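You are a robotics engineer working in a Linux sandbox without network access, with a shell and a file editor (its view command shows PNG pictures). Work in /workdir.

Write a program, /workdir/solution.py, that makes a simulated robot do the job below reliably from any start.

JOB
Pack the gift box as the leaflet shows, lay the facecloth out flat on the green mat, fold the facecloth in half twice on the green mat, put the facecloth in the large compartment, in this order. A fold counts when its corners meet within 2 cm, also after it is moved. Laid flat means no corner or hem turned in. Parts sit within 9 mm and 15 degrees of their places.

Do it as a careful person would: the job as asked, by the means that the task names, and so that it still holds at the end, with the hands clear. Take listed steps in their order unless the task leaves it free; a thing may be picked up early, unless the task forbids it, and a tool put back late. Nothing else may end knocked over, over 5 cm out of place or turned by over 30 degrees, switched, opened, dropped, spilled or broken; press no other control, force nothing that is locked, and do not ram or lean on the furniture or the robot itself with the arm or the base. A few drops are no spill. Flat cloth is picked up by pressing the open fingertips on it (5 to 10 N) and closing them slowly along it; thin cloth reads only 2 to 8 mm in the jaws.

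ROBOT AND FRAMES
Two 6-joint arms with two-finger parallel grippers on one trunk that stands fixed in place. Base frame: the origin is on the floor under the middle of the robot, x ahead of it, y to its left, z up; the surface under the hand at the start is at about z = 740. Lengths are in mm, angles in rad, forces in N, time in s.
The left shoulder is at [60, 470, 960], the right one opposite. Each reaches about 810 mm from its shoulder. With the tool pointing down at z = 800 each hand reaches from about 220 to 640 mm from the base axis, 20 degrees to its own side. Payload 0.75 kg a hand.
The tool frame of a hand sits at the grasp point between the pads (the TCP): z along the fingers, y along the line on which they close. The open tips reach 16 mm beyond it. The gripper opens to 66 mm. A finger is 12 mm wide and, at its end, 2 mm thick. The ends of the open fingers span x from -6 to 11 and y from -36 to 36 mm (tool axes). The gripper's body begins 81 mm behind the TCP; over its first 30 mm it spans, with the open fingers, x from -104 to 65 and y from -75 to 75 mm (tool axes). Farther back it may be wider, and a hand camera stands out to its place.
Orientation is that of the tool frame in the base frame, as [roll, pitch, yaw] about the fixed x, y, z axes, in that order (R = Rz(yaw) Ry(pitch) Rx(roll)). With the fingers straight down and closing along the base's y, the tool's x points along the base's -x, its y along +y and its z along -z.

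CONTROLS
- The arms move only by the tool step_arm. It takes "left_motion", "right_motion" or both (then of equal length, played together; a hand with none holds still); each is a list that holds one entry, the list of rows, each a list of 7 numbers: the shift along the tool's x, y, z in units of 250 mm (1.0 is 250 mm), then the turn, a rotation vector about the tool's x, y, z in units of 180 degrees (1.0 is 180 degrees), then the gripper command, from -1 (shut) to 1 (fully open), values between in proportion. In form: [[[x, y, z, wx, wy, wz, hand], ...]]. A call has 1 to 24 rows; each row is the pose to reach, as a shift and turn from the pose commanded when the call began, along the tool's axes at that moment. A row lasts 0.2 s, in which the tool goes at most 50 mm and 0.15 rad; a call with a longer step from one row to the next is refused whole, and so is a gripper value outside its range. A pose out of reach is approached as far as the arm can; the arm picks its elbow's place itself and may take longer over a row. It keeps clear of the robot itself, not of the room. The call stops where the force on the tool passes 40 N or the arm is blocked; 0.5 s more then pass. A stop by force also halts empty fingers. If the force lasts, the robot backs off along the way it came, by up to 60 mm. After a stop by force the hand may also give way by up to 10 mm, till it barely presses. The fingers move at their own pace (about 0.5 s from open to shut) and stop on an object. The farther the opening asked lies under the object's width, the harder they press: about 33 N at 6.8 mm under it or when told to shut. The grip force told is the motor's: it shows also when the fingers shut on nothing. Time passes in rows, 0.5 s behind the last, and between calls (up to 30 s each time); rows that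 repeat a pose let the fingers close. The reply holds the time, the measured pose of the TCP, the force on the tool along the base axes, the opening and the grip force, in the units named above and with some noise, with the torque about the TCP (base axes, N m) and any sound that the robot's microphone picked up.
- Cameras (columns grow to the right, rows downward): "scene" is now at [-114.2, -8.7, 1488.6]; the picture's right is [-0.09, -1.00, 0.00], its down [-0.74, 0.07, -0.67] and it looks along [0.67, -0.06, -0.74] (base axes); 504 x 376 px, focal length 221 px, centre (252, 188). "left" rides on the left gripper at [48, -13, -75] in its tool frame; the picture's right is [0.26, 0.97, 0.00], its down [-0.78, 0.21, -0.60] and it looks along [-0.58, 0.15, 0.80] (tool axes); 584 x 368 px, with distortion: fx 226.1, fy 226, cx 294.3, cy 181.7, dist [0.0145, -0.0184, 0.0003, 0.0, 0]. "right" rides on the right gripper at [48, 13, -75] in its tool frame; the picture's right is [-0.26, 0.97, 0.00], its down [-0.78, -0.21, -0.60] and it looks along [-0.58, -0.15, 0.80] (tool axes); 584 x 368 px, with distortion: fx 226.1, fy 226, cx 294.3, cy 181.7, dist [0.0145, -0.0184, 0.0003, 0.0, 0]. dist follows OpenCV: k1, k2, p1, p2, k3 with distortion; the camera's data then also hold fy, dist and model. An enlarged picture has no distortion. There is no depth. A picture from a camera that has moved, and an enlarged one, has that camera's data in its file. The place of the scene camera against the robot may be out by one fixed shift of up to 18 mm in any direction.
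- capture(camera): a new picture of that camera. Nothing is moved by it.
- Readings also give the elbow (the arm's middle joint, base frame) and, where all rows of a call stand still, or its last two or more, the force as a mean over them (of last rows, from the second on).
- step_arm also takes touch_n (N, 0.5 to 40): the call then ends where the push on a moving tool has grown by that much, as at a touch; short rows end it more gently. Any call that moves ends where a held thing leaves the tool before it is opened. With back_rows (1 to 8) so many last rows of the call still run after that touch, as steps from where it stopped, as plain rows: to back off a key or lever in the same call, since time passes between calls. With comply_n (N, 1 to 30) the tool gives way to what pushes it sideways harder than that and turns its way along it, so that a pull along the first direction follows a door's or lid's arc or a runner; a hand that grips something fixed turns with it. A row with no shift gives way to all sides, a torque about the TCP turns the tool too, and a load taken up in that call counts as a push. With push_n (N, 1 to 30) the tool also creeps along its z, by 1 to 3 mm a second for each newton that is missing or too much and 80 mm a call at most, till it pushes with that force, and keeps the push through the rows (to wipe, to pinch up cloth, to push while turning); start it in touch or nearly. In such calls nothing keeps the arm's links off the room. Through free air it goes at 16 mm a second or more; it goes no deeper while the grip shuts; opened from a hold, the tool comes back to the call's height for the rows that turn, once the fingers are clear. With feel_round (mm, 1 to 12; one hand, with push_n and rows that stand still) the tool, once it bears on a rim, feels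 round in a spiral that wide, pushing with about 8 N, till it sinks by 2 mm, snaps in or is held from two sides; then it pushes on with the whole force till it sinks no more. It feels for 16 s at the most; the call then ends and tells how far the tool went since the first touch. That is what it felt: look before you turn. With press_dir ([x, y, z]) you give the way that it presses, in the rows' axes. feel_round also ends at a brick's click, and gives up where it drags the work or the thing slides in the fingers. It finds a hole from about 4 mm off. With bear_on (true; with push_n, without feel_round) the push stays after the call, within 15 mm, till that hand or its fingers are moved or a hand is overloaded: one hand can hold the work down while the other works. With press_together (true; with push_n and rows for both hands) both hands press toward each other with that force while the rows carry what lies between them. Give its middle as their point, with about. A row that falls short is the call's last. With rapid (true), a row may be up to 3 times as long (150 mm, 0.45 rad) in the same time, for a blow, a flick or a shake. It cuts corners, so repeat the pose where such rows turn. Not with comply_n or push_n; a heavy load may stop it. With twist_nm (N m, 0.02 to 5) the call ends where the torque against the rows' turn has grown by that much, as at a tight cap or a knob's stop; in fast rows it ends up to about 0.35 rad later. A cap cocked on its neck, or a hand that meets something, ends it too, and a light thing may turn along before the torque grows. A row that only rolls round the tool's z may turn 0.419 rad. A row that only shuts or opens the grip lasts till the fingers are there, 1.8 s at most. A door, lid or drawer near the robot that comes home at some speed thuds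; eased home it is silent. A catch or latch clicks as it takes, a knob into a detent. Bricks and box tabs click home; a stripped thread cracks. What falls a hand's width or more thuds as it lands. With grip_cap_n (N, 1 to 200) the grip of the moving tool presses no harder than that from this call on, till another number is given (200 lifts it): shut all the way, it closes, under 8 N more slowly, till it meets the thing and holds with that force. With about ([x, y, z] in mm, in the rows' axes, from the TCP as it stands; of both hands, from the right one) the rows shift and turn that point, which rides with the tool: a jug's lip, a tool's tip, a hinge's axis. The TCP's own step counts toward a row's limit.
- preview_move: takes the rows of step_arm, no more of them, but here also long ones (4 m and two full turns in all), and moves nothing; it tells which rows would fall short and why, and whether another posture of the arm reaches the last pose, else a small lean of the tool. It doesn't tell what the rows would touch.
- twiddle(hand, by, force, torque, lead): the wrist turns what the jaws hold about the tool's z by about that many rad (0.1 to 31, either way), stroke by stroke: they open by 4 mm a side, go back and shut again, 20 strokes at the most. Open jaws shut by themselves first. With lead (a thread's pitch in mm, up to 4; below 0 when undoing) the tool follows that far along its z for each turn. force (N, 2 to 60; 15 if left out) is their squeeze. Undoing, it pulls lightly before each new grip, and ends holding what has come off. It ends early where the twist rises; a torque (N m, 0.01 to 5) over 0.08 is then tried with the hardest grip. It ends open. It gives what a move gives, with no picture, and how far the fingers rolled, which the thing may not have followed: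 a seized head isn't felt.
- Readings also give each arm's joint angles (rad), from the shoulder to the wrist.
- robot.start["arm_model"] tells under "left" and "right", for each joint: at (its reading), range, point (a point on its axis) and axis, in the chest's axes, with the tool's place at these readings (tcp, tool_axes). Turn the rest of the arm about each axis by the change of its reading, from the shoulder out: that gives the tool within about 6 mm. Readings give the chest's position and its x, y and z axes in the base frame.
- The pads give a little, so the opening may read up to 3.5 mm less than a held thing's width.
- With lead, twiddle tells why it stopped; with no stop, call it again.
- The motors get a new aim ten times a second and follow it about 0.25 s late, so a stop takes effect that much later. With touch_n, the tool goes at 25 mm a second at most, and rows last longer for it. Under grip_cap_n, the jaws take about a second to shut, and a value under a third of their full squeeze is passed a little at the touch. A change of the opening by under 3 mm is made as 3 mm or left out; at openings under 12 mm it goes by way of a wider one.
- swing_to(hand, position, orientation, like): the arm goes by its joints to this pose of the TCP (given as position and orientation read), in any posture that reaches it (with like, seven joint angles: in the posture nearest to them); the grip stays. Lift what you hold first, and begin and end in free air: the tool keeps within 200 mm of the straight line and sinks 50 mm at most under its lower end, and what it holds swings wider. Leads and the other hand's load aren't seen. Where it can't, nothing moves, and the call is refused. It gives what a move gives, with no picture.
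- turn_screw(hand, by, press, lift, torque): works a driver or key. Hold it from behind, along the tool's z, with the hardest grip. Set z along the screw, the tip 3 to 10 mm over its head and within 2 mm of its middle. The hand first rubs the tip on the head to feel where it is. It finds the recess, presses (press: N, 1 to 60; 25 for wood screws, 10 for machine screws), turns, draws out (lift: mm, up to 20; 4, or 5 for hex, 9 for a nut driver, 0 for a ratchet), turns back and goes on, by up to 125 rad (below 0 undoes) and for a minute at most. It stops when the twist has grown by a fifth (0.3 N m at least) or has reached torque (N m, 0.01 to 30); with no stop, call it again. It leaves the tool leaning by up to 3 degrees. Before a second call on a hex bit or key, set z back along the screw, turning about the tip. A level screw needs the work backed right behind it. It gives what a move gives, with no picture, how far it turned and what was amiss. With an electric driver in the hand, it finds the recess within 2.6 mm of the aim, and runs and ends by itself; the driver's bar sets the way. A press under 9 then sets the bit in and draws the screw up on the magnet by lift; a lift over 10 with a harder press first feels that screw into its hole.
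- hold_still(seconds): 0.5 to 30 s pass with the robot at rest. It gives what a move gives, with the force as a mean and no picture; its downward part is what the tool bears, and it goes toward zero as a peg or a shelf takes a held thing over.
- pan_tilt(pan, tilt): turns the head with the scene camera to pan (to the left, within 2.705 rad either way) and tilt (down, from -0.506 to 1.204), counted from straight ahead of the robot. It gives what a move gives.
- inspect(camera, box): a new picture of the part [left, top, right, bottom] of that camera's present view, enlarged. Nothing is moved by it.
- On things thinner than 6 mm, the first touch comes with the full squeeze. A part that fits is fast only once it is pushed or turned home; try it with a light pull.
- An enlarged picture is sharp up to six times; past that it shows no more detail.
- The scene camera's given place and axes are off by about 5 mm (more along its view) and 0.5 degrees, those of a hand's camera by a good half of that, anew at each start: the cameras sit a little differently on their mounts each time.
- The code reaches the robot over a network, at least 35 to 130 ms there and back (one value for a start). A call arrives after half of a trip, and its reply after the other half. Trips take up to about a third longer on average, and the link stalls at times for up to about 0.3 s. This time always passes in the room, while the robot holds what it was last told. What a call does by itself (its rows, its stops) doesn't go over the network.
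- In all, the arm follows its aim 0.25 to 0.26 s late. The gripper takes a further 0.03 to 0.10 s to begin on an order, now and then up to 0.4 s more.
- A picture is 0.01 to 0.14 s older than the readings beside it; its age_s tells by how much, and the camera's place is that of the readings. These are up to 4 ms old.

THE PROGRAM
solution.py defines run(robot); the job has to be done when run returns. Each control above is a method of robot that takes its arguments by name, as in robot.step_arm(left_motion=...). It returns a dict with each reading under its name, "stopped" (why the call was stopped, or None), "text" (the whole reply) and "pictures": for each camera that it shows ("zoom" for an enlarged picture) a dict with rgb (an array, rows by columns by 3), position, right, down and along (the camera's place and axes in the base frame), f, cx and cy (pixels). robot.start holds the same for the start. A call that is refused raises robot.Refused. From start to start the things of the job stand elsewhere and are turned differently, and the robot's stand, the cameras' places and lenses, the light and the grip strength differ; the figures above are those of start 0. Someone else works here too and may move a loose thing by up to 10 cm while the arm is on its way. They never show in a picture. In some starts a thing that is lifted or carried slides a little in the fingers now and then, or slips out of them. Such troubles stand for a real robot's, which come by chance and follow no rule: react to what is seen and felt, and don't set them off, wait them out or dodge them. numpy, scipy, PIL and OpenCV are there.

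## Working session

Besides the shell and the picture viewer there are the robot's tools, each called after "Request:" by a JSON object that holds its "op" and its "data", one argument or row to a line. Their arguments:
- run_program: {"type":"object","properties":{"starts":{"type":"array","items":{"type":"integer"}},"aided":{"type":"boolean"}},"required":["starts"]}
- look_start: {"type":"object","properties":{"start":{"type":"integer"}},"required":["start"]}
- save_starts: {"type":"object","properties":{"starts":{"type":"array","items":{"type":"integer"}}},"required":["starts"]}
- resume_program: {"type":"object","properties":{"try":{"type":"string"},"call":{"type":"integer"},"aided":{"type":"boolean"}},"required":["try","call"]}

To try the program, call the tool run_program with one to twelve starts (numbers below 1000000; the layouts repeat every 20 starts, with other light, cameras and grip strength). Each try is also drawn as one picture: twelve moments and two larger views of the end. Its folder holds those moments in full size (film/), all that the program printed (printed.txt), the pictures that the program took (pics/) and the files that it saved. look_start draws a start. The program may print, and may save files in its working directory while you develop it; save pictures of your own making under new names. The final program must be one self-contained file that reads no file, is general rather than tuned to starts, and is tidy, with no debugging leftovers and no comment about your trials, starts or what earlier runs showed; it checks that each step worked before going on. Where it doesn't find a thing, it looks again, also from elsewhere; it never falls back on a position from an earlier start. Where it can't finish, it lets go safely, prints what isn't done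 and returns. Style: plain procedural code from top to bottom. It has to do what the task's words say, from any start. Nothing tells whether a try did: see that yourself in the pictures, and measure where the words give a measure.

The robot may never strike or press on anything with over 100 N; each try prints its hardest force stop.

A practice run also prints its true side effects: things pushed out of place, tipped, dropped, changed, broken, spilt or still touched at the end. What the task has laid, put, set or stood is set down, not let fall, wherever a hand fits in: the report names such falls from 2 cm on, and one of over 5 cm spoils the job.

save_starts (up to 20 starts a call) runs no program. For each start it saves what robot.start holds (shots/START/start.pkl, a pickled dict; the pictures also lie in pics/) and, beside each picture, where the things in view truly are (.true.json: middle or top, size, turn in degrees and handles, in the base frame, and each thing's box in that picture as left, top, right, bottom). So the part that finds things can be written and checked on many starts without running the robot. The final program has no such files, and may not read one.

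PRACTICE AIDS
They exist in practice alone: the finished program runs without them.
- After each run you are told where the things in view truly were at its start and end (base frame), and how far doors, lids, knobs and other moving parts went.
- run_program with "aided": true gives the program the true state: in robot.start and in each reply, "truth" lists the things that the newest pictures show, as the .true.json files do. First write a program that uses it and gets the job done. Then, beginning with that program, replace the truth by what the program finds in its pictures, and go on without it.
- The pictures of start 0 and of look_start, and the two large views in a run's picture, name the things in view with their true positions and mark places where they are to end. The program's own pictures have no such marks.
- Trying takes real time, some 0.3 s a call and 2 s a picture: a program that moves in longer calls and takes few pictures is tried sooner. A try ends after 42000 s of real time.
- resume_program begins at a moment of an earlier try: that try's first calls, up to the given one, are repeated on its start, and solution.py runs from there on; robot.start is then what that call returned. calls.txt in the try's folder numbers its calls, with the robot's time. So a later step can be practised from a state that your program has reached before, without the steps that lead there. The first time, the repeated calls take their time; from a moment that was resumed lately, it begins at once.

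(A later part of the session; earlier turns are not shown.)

```bash
cd /workdir; wc -l dev/m*.py
```

```text
   320 dev/m0_core.py
   214 dev/m1_vision.py
   249 dev/m2_calib.py
   305 dev/m3_goodsee.py
   227 dev/m4_goods.py
   299 dev/m5_clothsee.py
   626 dev/m6_cloth.py
    25 dev/m7_run.py
    12 dev/mont.py
  2277 total
```

```bash
cd /workdir/dev; cat m0_core.py m7_run.py
```

```text
"""Pack the gift box, then flatten the facecloth, fold it twice and put it in the box.

Lengths are in mm, in a frame in which the table top lies at z = TABLE.  A hand pose is
[x, y, z, yaw, lean_x, lean_y] (degrees): the tool points down, is turned by yaw about the
vertical, and its fingers then lean toward (lean_x, lean_y).
"""
import itertools

import cv2
import numpy as np
from scipy import ndimage
from scipy.spatial import distance
from scipy.spatial.transform import Rotation

TABLE = 740.0
TIP = 16.0                                  # the fingertips reach this far beyond the TCP
FINGER = [(16, (-6, 6), 2), (-20, (-9, 13), 17), (-50, (-13, 20), 34), (-68, (-14, 20), 40)]   # z, x span, thickness
ROW_SHIFT, ROW_TURN = 49.0, 0.145             # the most that one row may do
HANDS = ('left', 'right')
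MIRROR = {'left': -1.0, 'right': 1.0}       # sense of the waist and roll joints
JOINTS = [0, 1, 3, 4, 5, 6]                 # the readings that belong to real joints
PARK = {'left': [250, 480, 1080, 0, 0, 0], 'right': [230, -600, 1080, 0, 0, 0]}
DOWN = np.diag([-1.0, 1.0, -1.0])
UP = np.array([0.0, 0.0, 1.0])

S = {}                                      # the robot, and all that has been measured


# ---------------------------------------------------------------- geometry

def vec(*values):
    return np.array(values, float)


def norm(v):
    return float(np.linalg.norm(v))


def unit(v):
    v = np.asarray(v, float)
    return v / (np.linalg.norm(v, axis=-1, keepdims=True) + 1e-12)


def rot(rotation_vector):
    return cv2.Rodrigues(np.asarray(rotation_vector, float))[0]


def rotvec(matrix):
    return cv2.Rodrigues(np.ascontiguousarray(matrix[:3, :3]))[0].ravel()


def rot_y(angle):
    c, s = np.cos(angle), np.sin(angle)
    return np.array([[c, 0, s], [0, 1, 0], [-s, 0, c]])


def rot_z(angle):
    c, s = np.cos(angle), np.sin(angle)
    return np.array([[c, -s, 0], [s, c, 0], [0, 0, 1]])


def frame(rotation, position):
    matrix = np.eye(4)
    matrix[:3, :3], matrix[:3, 3] = rotation, position
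    return matrix


def flat_frame(x, y, z, yaw):
    return frame(rot_z(np.radians(yaw)), (x, y, z))


def carry(matrix, points):
    return np.asarray(points, float) @ matrix[:3, :3].T + matrix[:3, 3]


def wrap(degrees, period=360.0):
    return (degrees + period / 2) % period - period / 2


def bearing(v):
    return float(np.degrees(np.arctan2(v[1], v[0])))


def heading(degrees):
    return vec(np.cos(np.radians(degrees)), np.sin(np.radians(degrees)), 0)


def pose_at(point, yaw=0.0, lean=0.0, toward=None):
    """A hand pose whose fingers lean toward the bearing `toward` (the yaw, if not given)."""
    return np.r_[point, yaw, lean * heading(yaw if toward is None else toward)[:2]]


def shifted(pose, shift):
    return np.r_[pose[:3] + np.asarray(shift, float), pose[3:]]


def pose_frame(pose):
    lean = rot(np.radians([pose[5], -pose[4], 0]))
    return frame(lean @ rot_z(np.radians(pose[3])) @ DOWN, pose[:3])


def frame_pose(hand, matrix):
    """The hand pose of a tool frame, with the yaw on the branch that the wrist can turn to."""
    fingers = matrix[:3, 2]
    lean = np.degrees(np.arccos(np.clip(-fingers[2], -1, 1))) * unit(fingers[:2])
    yaw = bearing(-(rot(np.radians([lean[1], -lean[0], 0])).T @ matrix[:3, 0]))
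    outward = bearing(matrix[:3, 3] - S['shoulder'][hand])
    return np.r_[matrix[:3, 3], outward + wrap(yaw - outward), lean]


# ---------------------------------------------------------------- the arms

def model_tool(hand, q):
    """The tool frame that the robot itself reckons from the joint angles q."""
    upper, bend, fore, palm = S['links']
    waist = rot_z(MIRROR[hand] * q[0])
    forearm = waist @ rot_y(q[1] + q[2])
    tool = forearm @ rot_z(MIRROR[hand] * q[3]) @ rot_y(q[4]) @ rot_z(MIRROR[hand] * q[5])
    wrist = S['shoulder'][hand] + upper * (waist @ rot_y(q[1] + bend))[:, 2] + fore * forearm[:, 2]
    return frame(tool, wrist + palm * tool[:, 2])


def model_joints(hand, tool):
    """The inverse of model_tool, or None where the arm is too short."""
    upper, bend, fore, palm = S['links']
    wrist = tool[:3, 3] - palm * tool[:3, 2] - S['shoulder'][hand]
    span = norm(wrist)
    if span > upper + fore - 0.5:
        return None
    waist = np.arctan2(wrist[1], wrist[0])
    lift = np.arccos(wrist[2] / span) - np.arccos((upper ** 2 + span ** 2 - fore ** 2) / (2 * upper * span))
    elbow = np.arccos((span ** 2 - upper ** 2 - fore ** 2) / (2 * upper * fore))
    rest = (rot_z(waist) @ rot_y(lift + elbow)).T @ tool[:3, :3]
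    roll, spin = np.arctan2(rest[1, 2], rest[0, 2]), np.arctan2(rest[2, 1], -rest[2, 0])
    side = MIRROR[hand]
    return vec(side * waist, lift - bend, elbow + bend, side * roll, np.arccos(np.clip(rest[2, 2], -1, 1)), side * spin)


def true_tool(hand, q, errors=None):
    """Where the tool truly is, given the arm's calibrated joint offsets and mounting."""
    errors = S['errors'][hand] if errors is None else errors
    return arm_mount(hand, errors) @ model_tool(hand, q + errors[:6])


def arm_mount(hand, errors):
    lean = rot([errors[9], errors[10], 0])
    return frame(lean, S['shoulder'][hand] - lean @ S['shoulder'][hand] + errors[6:9])


def joints_for(hand, pose):
    """The joint readings at which the tool truly stands at this pose, or None."""
    errors = S['errors'][hand]
    q = model_joints(hand, np.linalg.inv(arm_mount(hand, errors)) @ pose_frame(pose))
    return None if q is None else q - errors[:6]


def reachable(hand, pose):
    """Whether the pose keeps the arm short of full stretch, of its joint limits and of a straight wrist."""
    q = joints_for(hand, pose)
    if q is None or abs(pose[3] - bearing(pose[:3] - S['shoulder'][hand])) > 175:
        return False
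    low, high = S['limits'][hand]
    return bool(np.all(q > low + 0.1) and np.all(q < high - 0.035) and q[2] > 0.5 and q[4] > 0.2)


def read_tool(hand):
    roll, pitch, yaw = S['reply'][hand + '_orientation']
    return frame(rot_z(yaw) @ rot_y(pitch) @ rot([roll, 0, 0]), S['reply'][hand + '_position'])


def read_joints(hand):
    q = model_joints(hand, read_tool(hand))
    return np.array(S['reply'][hand + '_joint angles'])[JOINTS] if q is None else q


def tool_now(hand):
    return true_tool(hand, read_joints(hand))


def opening(hand):
    return S['reply'][hand + '_grip_width']


def joint_lead(hand, q):
    """How far the command must run ahead of each soft joint to make up for sag and friction."""
    upper, bend, fore, palm = S['links']
    elbow_arm = (fore * np.sin(q[1] + q[2]) + palm / 2 * np.sin(q[1] + q[2] + q[4])) / 1000
    shoulder_arm = elbow_arm + upper * np.sin(q[1] + bend) / 1000
    sag = vec(0, 2 - 44 * shoulder_arm, -36 * elbow_arm, 0, 0, 0)
    friction = vec(4.5, 1 + 25 * shoulder_arm, 10, 3.5, 3.5, 5.5)
    return (sag + friction * S['sliding'][hand]) / 1000 + S['trim'][hand]


def start_robot(robot):
    model = robot.start['arm_model']
    points, at = np.array(model['left']['point']), model['left']['at']
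    upper = points[3] - points[1]
    S.update(robot=robot, reply=robot.start, scene_error=np.zeros(6))
    S['links'] = (norm(upper), np.arccos(upper[2] / norm(upper)) - at[1],
                  norm(points[5] - points[3]), norm(model['left']['tcp'] - points[5]))
    for key in ('shoulder', 'limits', 'errors', 'trim', 'sliding', 'command', 'unsure', 'aim', 'width', 'camera', 'whole',
                'mat_tint', 'skin', 'body', 'goods'):
        S[key] = {}
    for hand in HANDS:
        S['shoulder'][hand] = np.add(model[hand]['point'][1], robot.start['chest position'])
        S['limits'][hand] = np.array(model[hand]['range'])[JOINTS].T
        S['errors'][hand], S['trim'][hand], S['sliding'][hand] = np.zeros(17), np.zeros(6), np.zeros(6)
        S['command'][hand], S['unsure'][hand], S['width'][hand] = read_tool(hand), True, 66.0
        S['aim'][hand] = frame_pose(hand, tool_now(hand))
        S['camera'][hand] = np.linalg.inv(read_tool(hand)) @ told_camera(robot.start['pictures'][hand])
        S['skin'][hand] = np.concatenate(body_parts(hand))


def pin_command(hand):
    """Rows are relative to the commanded pose, which a stop leaves in doubt: command it outright."""
    q = read_joints(hand)
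    S['trim'][hand] = np.zeros(6)
    tool = model_tool(hand, q + joint_lead(hand, q))
    angles = [np.arctan2(tool[2, 1], tool[2, 2]), -np.arcsin(tool[2, 0]), np.arctan2(tool[1, 0], tool[0, 0])]
    try:
        S['reply'] = S['robot'].swing_to(hand=hand, position=tool[:3, 3].tolist(), orientation=np.array(angles).tolist(),
                                         like=S['reply'][hand + '_joint angles'])
    except S['robot'].Refused:
        return
    S['command'][hand], S['unsure'][hand] = tool, bool(S['reply']['stopped'])


def command_frames(hand, poses):
    """The tool frames to command so that the arm truly passes through these poses."""
    frames, last = [S['command'][hand]], read_joints(hand)
    for pose in poses:
        while (q := joints_for(hand, pose)) is None:
            pose = shifted(pose, 3 * unit(S['shoulder'][hand] - pose[:3]))
        S['sliding'][hand] = np.clip(S['sliding'][hand] + (q - last) / 0.001, -1, 1)
        step = np.linalg.inv(frames[-1]) @ model_tool(hand, q + joint_lead(hand, q))
        share = 1 / max(1, norm(step[:3, 3]) / ROW_SHIFT, norm(rotvec(step)) / ROW_TURN)
        frames.append(frames[-1] @ frame(rot(share * rotvec(step)), share * step[:3, 3]))
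        last = q
    return frames[1:]


def send(frames, widths, **options):
    """One step_arm call through a tool frame and an opening per row.  True if nothing stopped it."""
    for hand in frames:
        steps = [np.linalg.inv(S['command'][hand]) @ tool for tool in frames[hand]]
        rows = np.round([[*step[:3, 3] / 250, *rotvec(step) / np.pi, width / 33 - 1] for step, width in zip(steps, widths[hand])], 6)
        options[hand + '_motion'] = [rows.tolist()]
    S['reply'] = S['robot'].step_arm(**options)
    for hand in frames:
        S['command'][hand], S['width'][hand] = frames[hand][-1], widths[hand][-1]
        if S['reply']['stopped'] or 'push_n' in options or norm(read_tool(hand)[:3, 3] - frames[hand][-1][:3, 3]) > 60:
            S['command'][hand], S['aim'][hand] = read_tool(hand), frame_pose(hand, tool_now(hand))
            S['unsure'][hand] = True
    return not S['reply']['stopped']


def play(paths, widths, **options):
    """One call through a hand pose and an opening per row."""
    frames = {hand: command_frames(hand, poses) for hand, poses in paths.items()}
    S['aim'].update({hand: poses[-1] for hand, poses in paths.items()})
    return send(frames, widths, **options)


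def move(routes, widths=None, step=30.0, turn=6.0, rest=0, **options):
    """Take the hands together along straight legs through their waypoints (one or a list each).

    `step` and `turn` are the most that a row may do; `widths` are the openings to reach meanwhile.
    """
    routes = {hand: np.atleast_2d(np.array(route, float)) for hand, route in routes.items()}
    for hand in routes:
        if S['unsure'][hand] and S['aim'][hand][2] > TABLE + 190:
            pin_command(hand)
    paths = {hand: [S['aim'][hand]] for hand in routes}
    for leg in range(max(map(len, routes.values()))):
        spans = {hand: route[min(leg, len(route) - 1)] - paths[hand][-1] for hand, route in routes.items()}
        rows = int(np.ceil(max(max(norm(d[:3]) / step, norm(d[3:]) / turn, 0.5) for d in spans.values())))
        for hand, span in spans.items():
            paths[hand] += [paths[hand][-1] + span * (row + 1) / rows for row in range(rows)]
    jaws = {hand: np.linspace(S['width'][hand], (widths or {}).get(hand, S['width'][hand]), len(path)) for hand, path in paths.items()}
    paths = {hand: path[1:] + path[-1:] * rest for hand, path in paths.items()}
    jaws = {hand: [*jaw[1:], *[jaw[-1]] * rest] for hand, jaw in jaws.items()}
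    total = len(next(iter(paths.values())))
    for rows in np.array_split(np.arange(total), int(np.ceil(total / 24))):
        part = slice(rows[0], rows[-1] + 1)
        if not play({h: paths[h][part] for h in paths}, {h: jaws[h][part] for h in paths}, **options):
            return False
    return True


def go(hand, route, width=None, **options):
    return move({hand: route}, None if width is None else {hand: width}, **options)


def settle(*hands, within=1.0, tries=3):
    """Correct hands in free air until they stand within so many mm of their aims."""
    for attempt in range(tries + 1):
        late = []
        for hand in hands:
            gap = np.linalg.inv(tool_now(hand)) @ pose_frame(S['aim'][hand])
            S['trim'][hand] += np.clip(joints_for(hand, S['aim'][hand]) - read_joints(hand), -0.03, 0.03) * abs(S['sliding'][hand])
            if max(norm(gap[:3, 3]), 80 * norm(rotvec(gap))) > within:
                late.append(hand)
        if not late or attempt == tries:
            return
        move({hand: S['aim'][hand] for hand in hands})


def set_jaws(widths, rows=1, **options):
    """Open or shut hands where they stand, over so many rows."""
    jaws = {hand: [*np.linspace(S['width'][hand], width, rows + 1)[1:], width] for hand, width in widths.items()}
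    return send({hand: [S['command'][hand]] * (rows + 1) for hand in widths}, jaws, **options)


def park(*hands):
    """Raise the hands, then take them out of the head camera's view of the table."""
    routes = {}
    for hand in hands:
        lift = max(0, TABLE + 230 - S['aim'][hand][2])
        routes[hand] = [within_reach(hand, shifted(S['aim'][hand], share * lift * UP)) for share in (0.4, 1)] + [PARK[hand]]
    move(routes)


# ---------------------------------------------------------------- the job

def let_go_safely():
    """Lower whatever the hands still hold until it rests, let go of it, and take them away."""
    if S['width']['right'] < 5 and opening('right') > 25:
        go('right', shifted(S['aim']['right'], (TABLE + 25 - S['aim']['right'][2]) * UP), step=8, touch_n=10)
        let_good_go(opening('right'))
    put_down()


def run(robot):
    start_robot(robot)
    undone = ['packing the gift box', 'laying the facecloth flat', 'folding it twice', 'putting it in the large compartment']
    try:
        calibrate()
        pack_goods()
        del undone[0]
        while not fold_and_stow(flatten_cloth()):
            print('The corners of the facecloth do not meet, so it is laid out and folded anew.')
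        print('Done: the gift box is packed, and the facecloth lies in it, folded twice.')
    except (RuntimeError, robot.Refused) as trouble:
        print(f'Not done: {", ".join(undone)}. Reason: {trouble}.')
        let_go_safely()
```

```bash
cd /workdir/dev; cat m6_cloth.py | sed -n 1,330p
```

```text
# ---------------------------------------------------------------- handling the cloth

CLOTH_GRIP = 18.0                           # N
NARROW = 208.0                              # hands that hold a hem any nearer together may touch
SCOOP_ROOM = 166.0                          # what the leaning right hand needs between the box and the cloth
SAWING = {'left': [-13, 13] * 5, 'right': [0, -26, 0, -26, 0, -24, 0, -22, 0]}     # a scoop's strokes along the hem
PATIENCE = 6000.0                           # s; the cloth is not taken up anew after this time
CORNERS_MEET = 18.0                         # 20 mm, less what a measurement may be out


def tips_now(hand):
    return carry(tool_now(hand), (0, 0, TIP))


def tips_pose(point, yaw, lean):
    """The hand pose with the fingertips at this point; `lean` is a level vector in degrees."""
    pose = np.r_[point, yaw, lean[:2]]
    return shifted(pose, -TIP * pose_frame(pose)[:3, 2])


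def outward(hand, point):
    return unit((point[:3] - S['shoulder'][hand]) * (1, 1, 0))


def has_room(hand, pose, room=8):
    """Whether the fingers and the gripper's body, which is a cross seen from them, keep off the box, the goods and the other hand."""
    skin, other = S['skin'][hand], HANDS[hand == 'left']
    points = carry(pose_frame(pose), np.r_[skin[(abs(skin[:, 0]) < 50) | (abs(skin[:, 1]) < 40)], finger_skin(44)])
    return clearance(points) > room and distance.cdist(points, carry(tool_now(other), S['skin'][other])).min() > 35


def hold_pose(hand, point, yaw, lean=(0, 0, 0)):
    """A pose with the fingertips at this point, or near it, that leans outward as far as the arm's reach calls for."""
    for extra in sorted(range(-30, 85, 2), key=abs):
        pose = tips_pose(point, yaw, lean + extra * outward(hand, point))
        if reachable(hand, pose):
            return pose
    out = outward(hand, point)
    return within_reach(hand, tips_pose(point, bearing(out) + np.clip(wrap(yaw - bearing(out)), -120, 120), 40 * out))


def pinch_pose(hand, point, across):
    """A pose with both fingertips down at the point, closing at right angles to the bearing `across` if it can; or None."""
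    out, options = bearing(outward(hand, point)), []
    for half_turn, swerve, lean in itertools.product((0, 180), (0, -10, 10, -20, 20, -30, 30, -45, 45, -60, 60), range(-30, 46, 3)):
        yaw = out + wrap(across + half_turn + swerve - out)
        options.append((2 * abs(swerve) + abs(lean) + abs(yaw - out) / 6, yaw, lean))
    for _, yaw, lean in sorted(options):
        pose = tips_pose(point + 6 * abs(np.sin(np.radians(lean))) * UP, yaw, lean * heading(yaw))
        if all(reachable(hand, shifted(pose, z * UP)) and has_room(hand, shifted(pose, z * UP)) for z in (-6, 60)):
            return pose
    return None


def holds_cloth(hand):
    return opening(hand) > 0.8 and S['reply'][hand + '_finger_force'] > 2.5


def squeeze(*hands):
    """Jaws that have stopped on soft folds may press only lightly; under a cap on the grip they follow the cloth as it gives."""
    set_jaws({hand: 0 for hand in hands}, grip_cap_n=CLOTH_GRIP)


def slipped():
    return 'left the tool' in (S['reply']['stopped'] or '')


def gather(hand):
    """Shut the fingers slowly along the cloth on which they press."""
    for _ in range(6):
        S['width'][hand] = opening(hand)
        if set_jaws({hand: 0}, 1 + int(opening(hand) / 8)) or not slipped():
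            break
    return not S['reply']['stopped']


def pinch(poses, height, width=34.0, lift=30.0):
    """Press open fingertips on cloth that lies so high over the poses, shut them slowly and lift a little."""
    def raised(by):
        return {hand: within_reach(hand, shifted(pose, by * UP)) for hand, pose in poses.items()}

    if any(pose is None for pose in poses.values()):
        return False
    if not move_hands([raised(height + 100), raised(height + 35)], widths={hand: width for hand in poses}, step=40, turn=7.5):
        return False
    settle(*poses, within=2, tries=1)
    for depth in (3, 6, 9):
        if not move_hands([raised(height + 5), raised(-depth)], step=12, grip_cap_n=200) or not all(map(gather, poses)):
            return False
        squeeze(*poses)
        log('pinch', depth, [(opening(h), S['reply'][h + '_finger_force'], S['reply'][h + '_ft_force'][2], round(float(tips_now(h)[2] - MAT_TOP), 1)) for h in poses])  #D
        for _ in range(2):
            move_hands([raised(lift)], widths={hand: 0 for hand in poses}, step=12)
        poses = {hand: pose for hand, pose in poses.items() if not holds_cloth(hand)}
        if not poses:
            return True
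        width = min(width + 8, 66)
        set_jaws({hand: width for hand in poses})
    return False


def grip_pose(hand, point, body):
    """The pose for a pinch whose ridge runs toward the bearing `body`; remembers that way in the hand."""
    pose = pinch_pose(hand, point, body)
    S['body'][hand] = 0.0 if pose is None else wrap(body - pose[3])
    return pose


def yaw_for(hand, body_bearing, point):
    """The yaw at which the held cloth leaves the fingers toward this bearing, within the wrist's range."""
    out = bearing(outward(hand, point))
    return out + np.clip(wrap(body_bearing - S['body'][hand] - out), -140, 140)


def side_pose(point, back):
    """The right hand level, camera below, pointing to the left at this point from so far back."""
    return pose_at(point - (0, back, 0), 75, 90, 90)


def block(middle, half_x, half_y, below, above):
    return np.array([middle + (x, y, z) for x in (-half_x, half_x) for y in (-half_y, half_y) for z in (-below, above)])


def lowest_point(near):
    """The lowest tip of the hanging cloth and the way up from it, from three pictures of the right hand."""
    sights = []
    for aside in (-45, 45, 0):
        go('right', side_pose(near + (aside, 0, 10), 175), 66, rest=2)
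        view = look('right')
        rows, columns = np.nonzero(cloth_mask(view, block(near, 130, 110, 45, 220)))
        if len(rows) < 200:
            return None, None
        lines = sight_lines(view, np.c_[columns, rows])
        sights.append((view['frame'][:3, 3], unit(lines[np.argsort(lines[:, 2] / lines[:, 1])[:6]].mean(axis=0))))
    across = np.concatenate([np.eye(3) - np.outer(line, line) for _, line in sights])
    aims = np.concatenate([eye - line * (line @ eye) for eye, line in sights])
    tip = np.linalg.lstsq(across, aims, rcond=None)[0]
    eye = sights[-1][0]
    spokes = eye + lines * (tip[1] - eye[1]) / lines[:, 1:2] - tip
    ring = spokes[abs(np.linalg.norm(spokes, axis=1) - 24) < 5]
    log('tip', tip, 'residual', norm(across @ tip - aims), 'ring', len(ring))  #D
    if norm(across @ tip - aims) > 5 or len(ring) < 20:
        return tip, None
    return tip, unit(ring.mean(axis=0))


def take_lowest_corner():
    """The left hand lifts the cloth clear, and the right one takes the corner that hangs lowest."""
    near = vec(S['box'][0] - 95, S['mat'][1] - 90, TABLE + 150)
    rise, top = tips_now('left') * (1, 1, 0) + (MAT_TOP + 200) * UP, near + (0, 25, 370)
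    go('left', [hold_pose('left', rise, S['aim']['left'][3]), hold_pose('left', top, yaw_for('left', -90, top))], step=35)
    go('right', [pose_at(near + vec(0, -230, 110), 60, 30, 90), pose_at(near + vec(0, -195, 40), 75, 80, 90)], 66, step=40, turn=7.5)
    reaches = itertools.cycle((6, 20, 34))
    for _ in range(8):
        tip, inward = lowest_point(near) if holds_cloth('left') else (None, None)
        if tip is None:
            return False
        if np.any(abs(tip - near - (0, 0, 15)) > (38, 55, 30)):
            top += np.clip(near - tip, -60, 60)
            go('left', hold_pose('left', top, S['aim']['left'][3]), step=15, rest=8)
        elif inward is not None:
            grip = tip + 20 * inward
            go('right', side_pose(grip, 90))
            settle('right', within=2, tries=1)
            go('right', side_pose(grip, -next(reaches)), step=15, rest=1, grip_cap_n=200)
            set_jaws({'right': 0}, 3)
            squeeze('right')
            log('grab', opening('right'), S['reply']['right_finger_force'])  #D
            if holds_cloth('right'):
                S['body']['right'] = 0.0
                return holds_cloth('left')
            go('right', side_pose(grip, 100), 66)
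    return False


def pair_poses(left_tips, right_tips, line, splay=0.0):
    """Both hands' poses for holding the cloth, which runs from the right one toward the bearing `line`.

    `splay` turns the hands toward the cloth where it trails on the right of that line.
    """
    holds = zip(HANDS, (left_tips, right_tips), (line + 180 + splay, line - splay))
    return {hand: hold_pose(hand, point, yaw_for(hand, body, point)) for hand, point, body in holds}


def move_hands(path, **options):
    """Take the hands through a list of poses for each of them."""
    return move({hand: [poses[hand] for poses in path] for hand in path[0]}, **options)


def move_pair(path, **options):
    """True if both hands went through these poses and still hold the cloth."""
    return move_hands(path, **options) and all(map(holds_cloth, path[0]))


def tent_poses(x, z, span, splay=0, left_rise=0):
    right = on_mat(-130, -130, MAT_TOP + z) + x * heading(-10)
    return pair_poses(right + np.sqrt(span ** 2 - left_rise ** 2) * heading(80) + left_rise * UP, right, 80, splay)


def lay_tent():
    """Stretch the cloth between two opposite corners and drag it down, so that a third corner trails away from the robot."""
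    span = hands_apart()
    if 0.93 * span < NARROW:
        return False
    start = tent_poses(100, 300, 0.93 * span)
    move_pair([{hand: (S['aim'][hand] + start[hand]) / 2 for hand in HANDS}, start], step=25, turn=5)
    span = stretch(lambda span: tent_poses(100, 300, span), span)
    if not move_pair([tent_poses(165, 225, span)], step=20, rest=3):
        return False
    snap('tent', [tips_now('left'), tips_now('right'), on_mat(100, 50)], 60)  #D
    return move_pair([tent_poses(150, 175, span), tent_poses(50, 85, span, 10), tent_poses(0, 60, span, 20, -50)], step=18)


def hands_apart():
    return norm(tips_now('left') - tips_now('right'))


def stretch(poses_at, span):
    """Part the hands from this span until the cloth holds them back; returns the span that keeps it taut."""
    while span < 400 and move_pair([poses_at(span)], step=10, rest=1) and span - hands_apart() < 7:
        span += 18
    log('stretch', span, hands_apart())  #D
    return hands_apart() + 5


def sheet_poses(x, z, span):
    """Both hands across the mat, `span` apart; x and z are one value for both, or the left hand's and the right one's."""
    x, z = np.broadcast_to(x, 2), np.broadcast_to(z, 2)
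    half = np.sqrt(span ** 2 - np.ptp(x) ** 2 - np.ptp(z) ** 2) / 2
    return pair_poses(on_mat(x[0], half - 4, MAT_TOP + z[0]), on_mat(x[1], -half - 4, MAT_TOP + z[1]), 90 + S['mat'][2])


def far_corners():
    """How far ahead on the mat the far hem ends on the left and on the right."""
    H['ftag'] = 'held'  #D
    outline = seen_from('mat', np.insert(flat_view()['outline'], 2, MAT_TOP, axis=1))
    H['ftag'] = 'flat'  #D
    left, right = (outline[abs(outline[:, 1] - y) < 20, 0].max(initial=0) for y in (85, -85))
    return (left + right) / 2 + vec(0.7, -0.7) * (left - right)


def lay_square():
    """Stretch the cloth between two neighbouring corners and drag it down toward the robot, till its far hem lands in place."""
    span, hanging = np.clip(hands_apart(), NARROW, 230), vec(270, 258)
    start = sheet_poses(0, 305, span)
    move_pair([{hand: (S['aim'][hand] + start[hand]) / 2 for hand in HANDS}, start], step=25, turn=5)
    span = stretch(lambda span: sheet_poses(0, 305, span), span + 15)
    for attempt in range(4):
        if span < NARROW or not move_pair([sheet_poses(x, hanging + 32, span) for x in (60, 140)], step=20, rest=4):
            return
        snap('sheet', [tips_now('left'), tips_now('right'), on_mat(130, 0)], 60)  #D
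        path = [(137, hanging + 16), (123, hanging - 2), (77, hanging - 32), (100 - hanging / 2, hanging / 2), (143 - hanging, 38), (127 - hanging, 13)]
        if not move_pair([sheet_poses(x, z, span) for x, z in path], step=18):
            return
        short = 127 - far_corners()
        log('LAY', attempt, hanging, 'short', short)  #D
        if abs(short).max() < 14 or attempt == 3 or short.max() > 110:
            return
        move_pair([sheet_poses(x, z, span) for x, z in ((-90, 90), (-20, 220))], step=25)
        hanging = np.clip(hanging - 0.85 * short, 190, 280)


def tips_aim(hand):
    return carry(pose_frame(S['aim'][hand]), (0, 0, TIP))


def let_go(*hands):
    """Open those of the hands that are shut, draw them back along their fingers, and raise them."""
    back = {hand: shifted(S['aim'][hand], -28 * pose_frame(S['aim'][hand])[:3, 2]) for hand in hands if S['width'][hand] < 5}
    if back:
        set_jaws({hand: 30 for hand in back}, 2)
        move({hand: [pose, within_reach(hand, shifted(pose, 90 * UP))] for hand, pose in back.items()}, step=20)


def put_down():
    """Lower whatever the hands still hold onto the mat, let go of it, and take them away, the upper one first."""
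    holding = [hand for hand in HANDS if S['width'][hand] < 5 and holds_cloth(hand)]
    height = max([tips_aim(hand)[2] - MAT_TOP for hand in holding], default=0)
    if height > 45 and len(holding) == 2 and hands_apart() > NARROW:
        move_pair([sheet_poses(x, z, min(hands_apart(), 240)) for x, z in ((80, 250), (-110, 15))], step=20)
    elif height > 45 or len(holding) == 1:
        hand, other = holding[-1], HANDS[holding[-1] == 'left']
        let_go(other)
        park(other)
        if height > 45:
            stops = [(20, -30, min(height, 340)), (-110, -100 * MIRROR[hand], 12)][int(height < 120):]
            go(hand, [hold_pose(hand, on_mat(x, y, MAT_TOP + z), S['aim'][hand][3]) for x, y, z in stops], step=20)
    for hand in sorted(HANDS, key=lambda hand: -S['aim'][hand][2]) if hands_apart() < NARROW + 20 else ():
        let_go(hand)
        park(hand)
    let_go(*HANDS)
    park(*HANDS)


def corner_pose(cloth, corner):
    """The left hand's pose for pinching a corner: along a hem where it lies flat, else along the line to the cloth's middle."""
    if corner['doubt'] < 4 and corner['angle'] > 72:
        hem = max(corner['sides'], key=lambda side: abs(side @ outward('left', corner['tip'])))
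        return grip_pose('left', corner['tip'] + 28 * corner['inward'], bearing(hem))
    inward = unit(cloth['middle'] - corner['tip'])
    return grip_pose('left', corner['tip'] + (26 if corner['doubt'] < 4 else 18) * inward, bearing(inward))


def pinch_corner(skip):
    """The left hand pinches the corner of the lying cloth that promises best, or a later one."""
    def rank(corner):
        spot = corner['tip'] + 26 * corner['inward']
        awkward = seen_from('mat', spot)[:2].min() < 15 - MAT_HALF or spot[0] < 250
        return awkward, corner['doubt'] if cloth['area'] > 0.5 * SIDE ** 2 else -norm(corner['tip'] - cloth['middle'])

    cloth = survey_cloth()
    corners = [corner for corner in sorted(cloth['corners'], key=rank)[:4] if corner_pose(cloth, corner) is not None]
    return any(pinch({'left': corner_pose(cloth, corner)}, corner['height']) for corner in (corners * 12)[skip:skip + 1])


def pinch_apex():
    """The left hand lets go of its corner and takes the one that trails, a neighbour of the right hand's."""
    let_go('left')
    held, corners = tips_now('right'), survey_cloth()['corners']
    for corner in [corner for corner in corners if 150 < norm(corner['tip'] - held) < 300][:1]:
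        hem = max(corner['sides'], key=lambda side: side @ (held - corner['tip']))
        return pinch({'left': grip_pose('left', corner['tip'] + 28 * corner['inward'], bearing(hem))}, corner['height'])
    return False


def fetch_cloth():
    """The right hand brings the cloth back onto the mat if it lies in the box or over its wall."""
    for _ in range(4):
```

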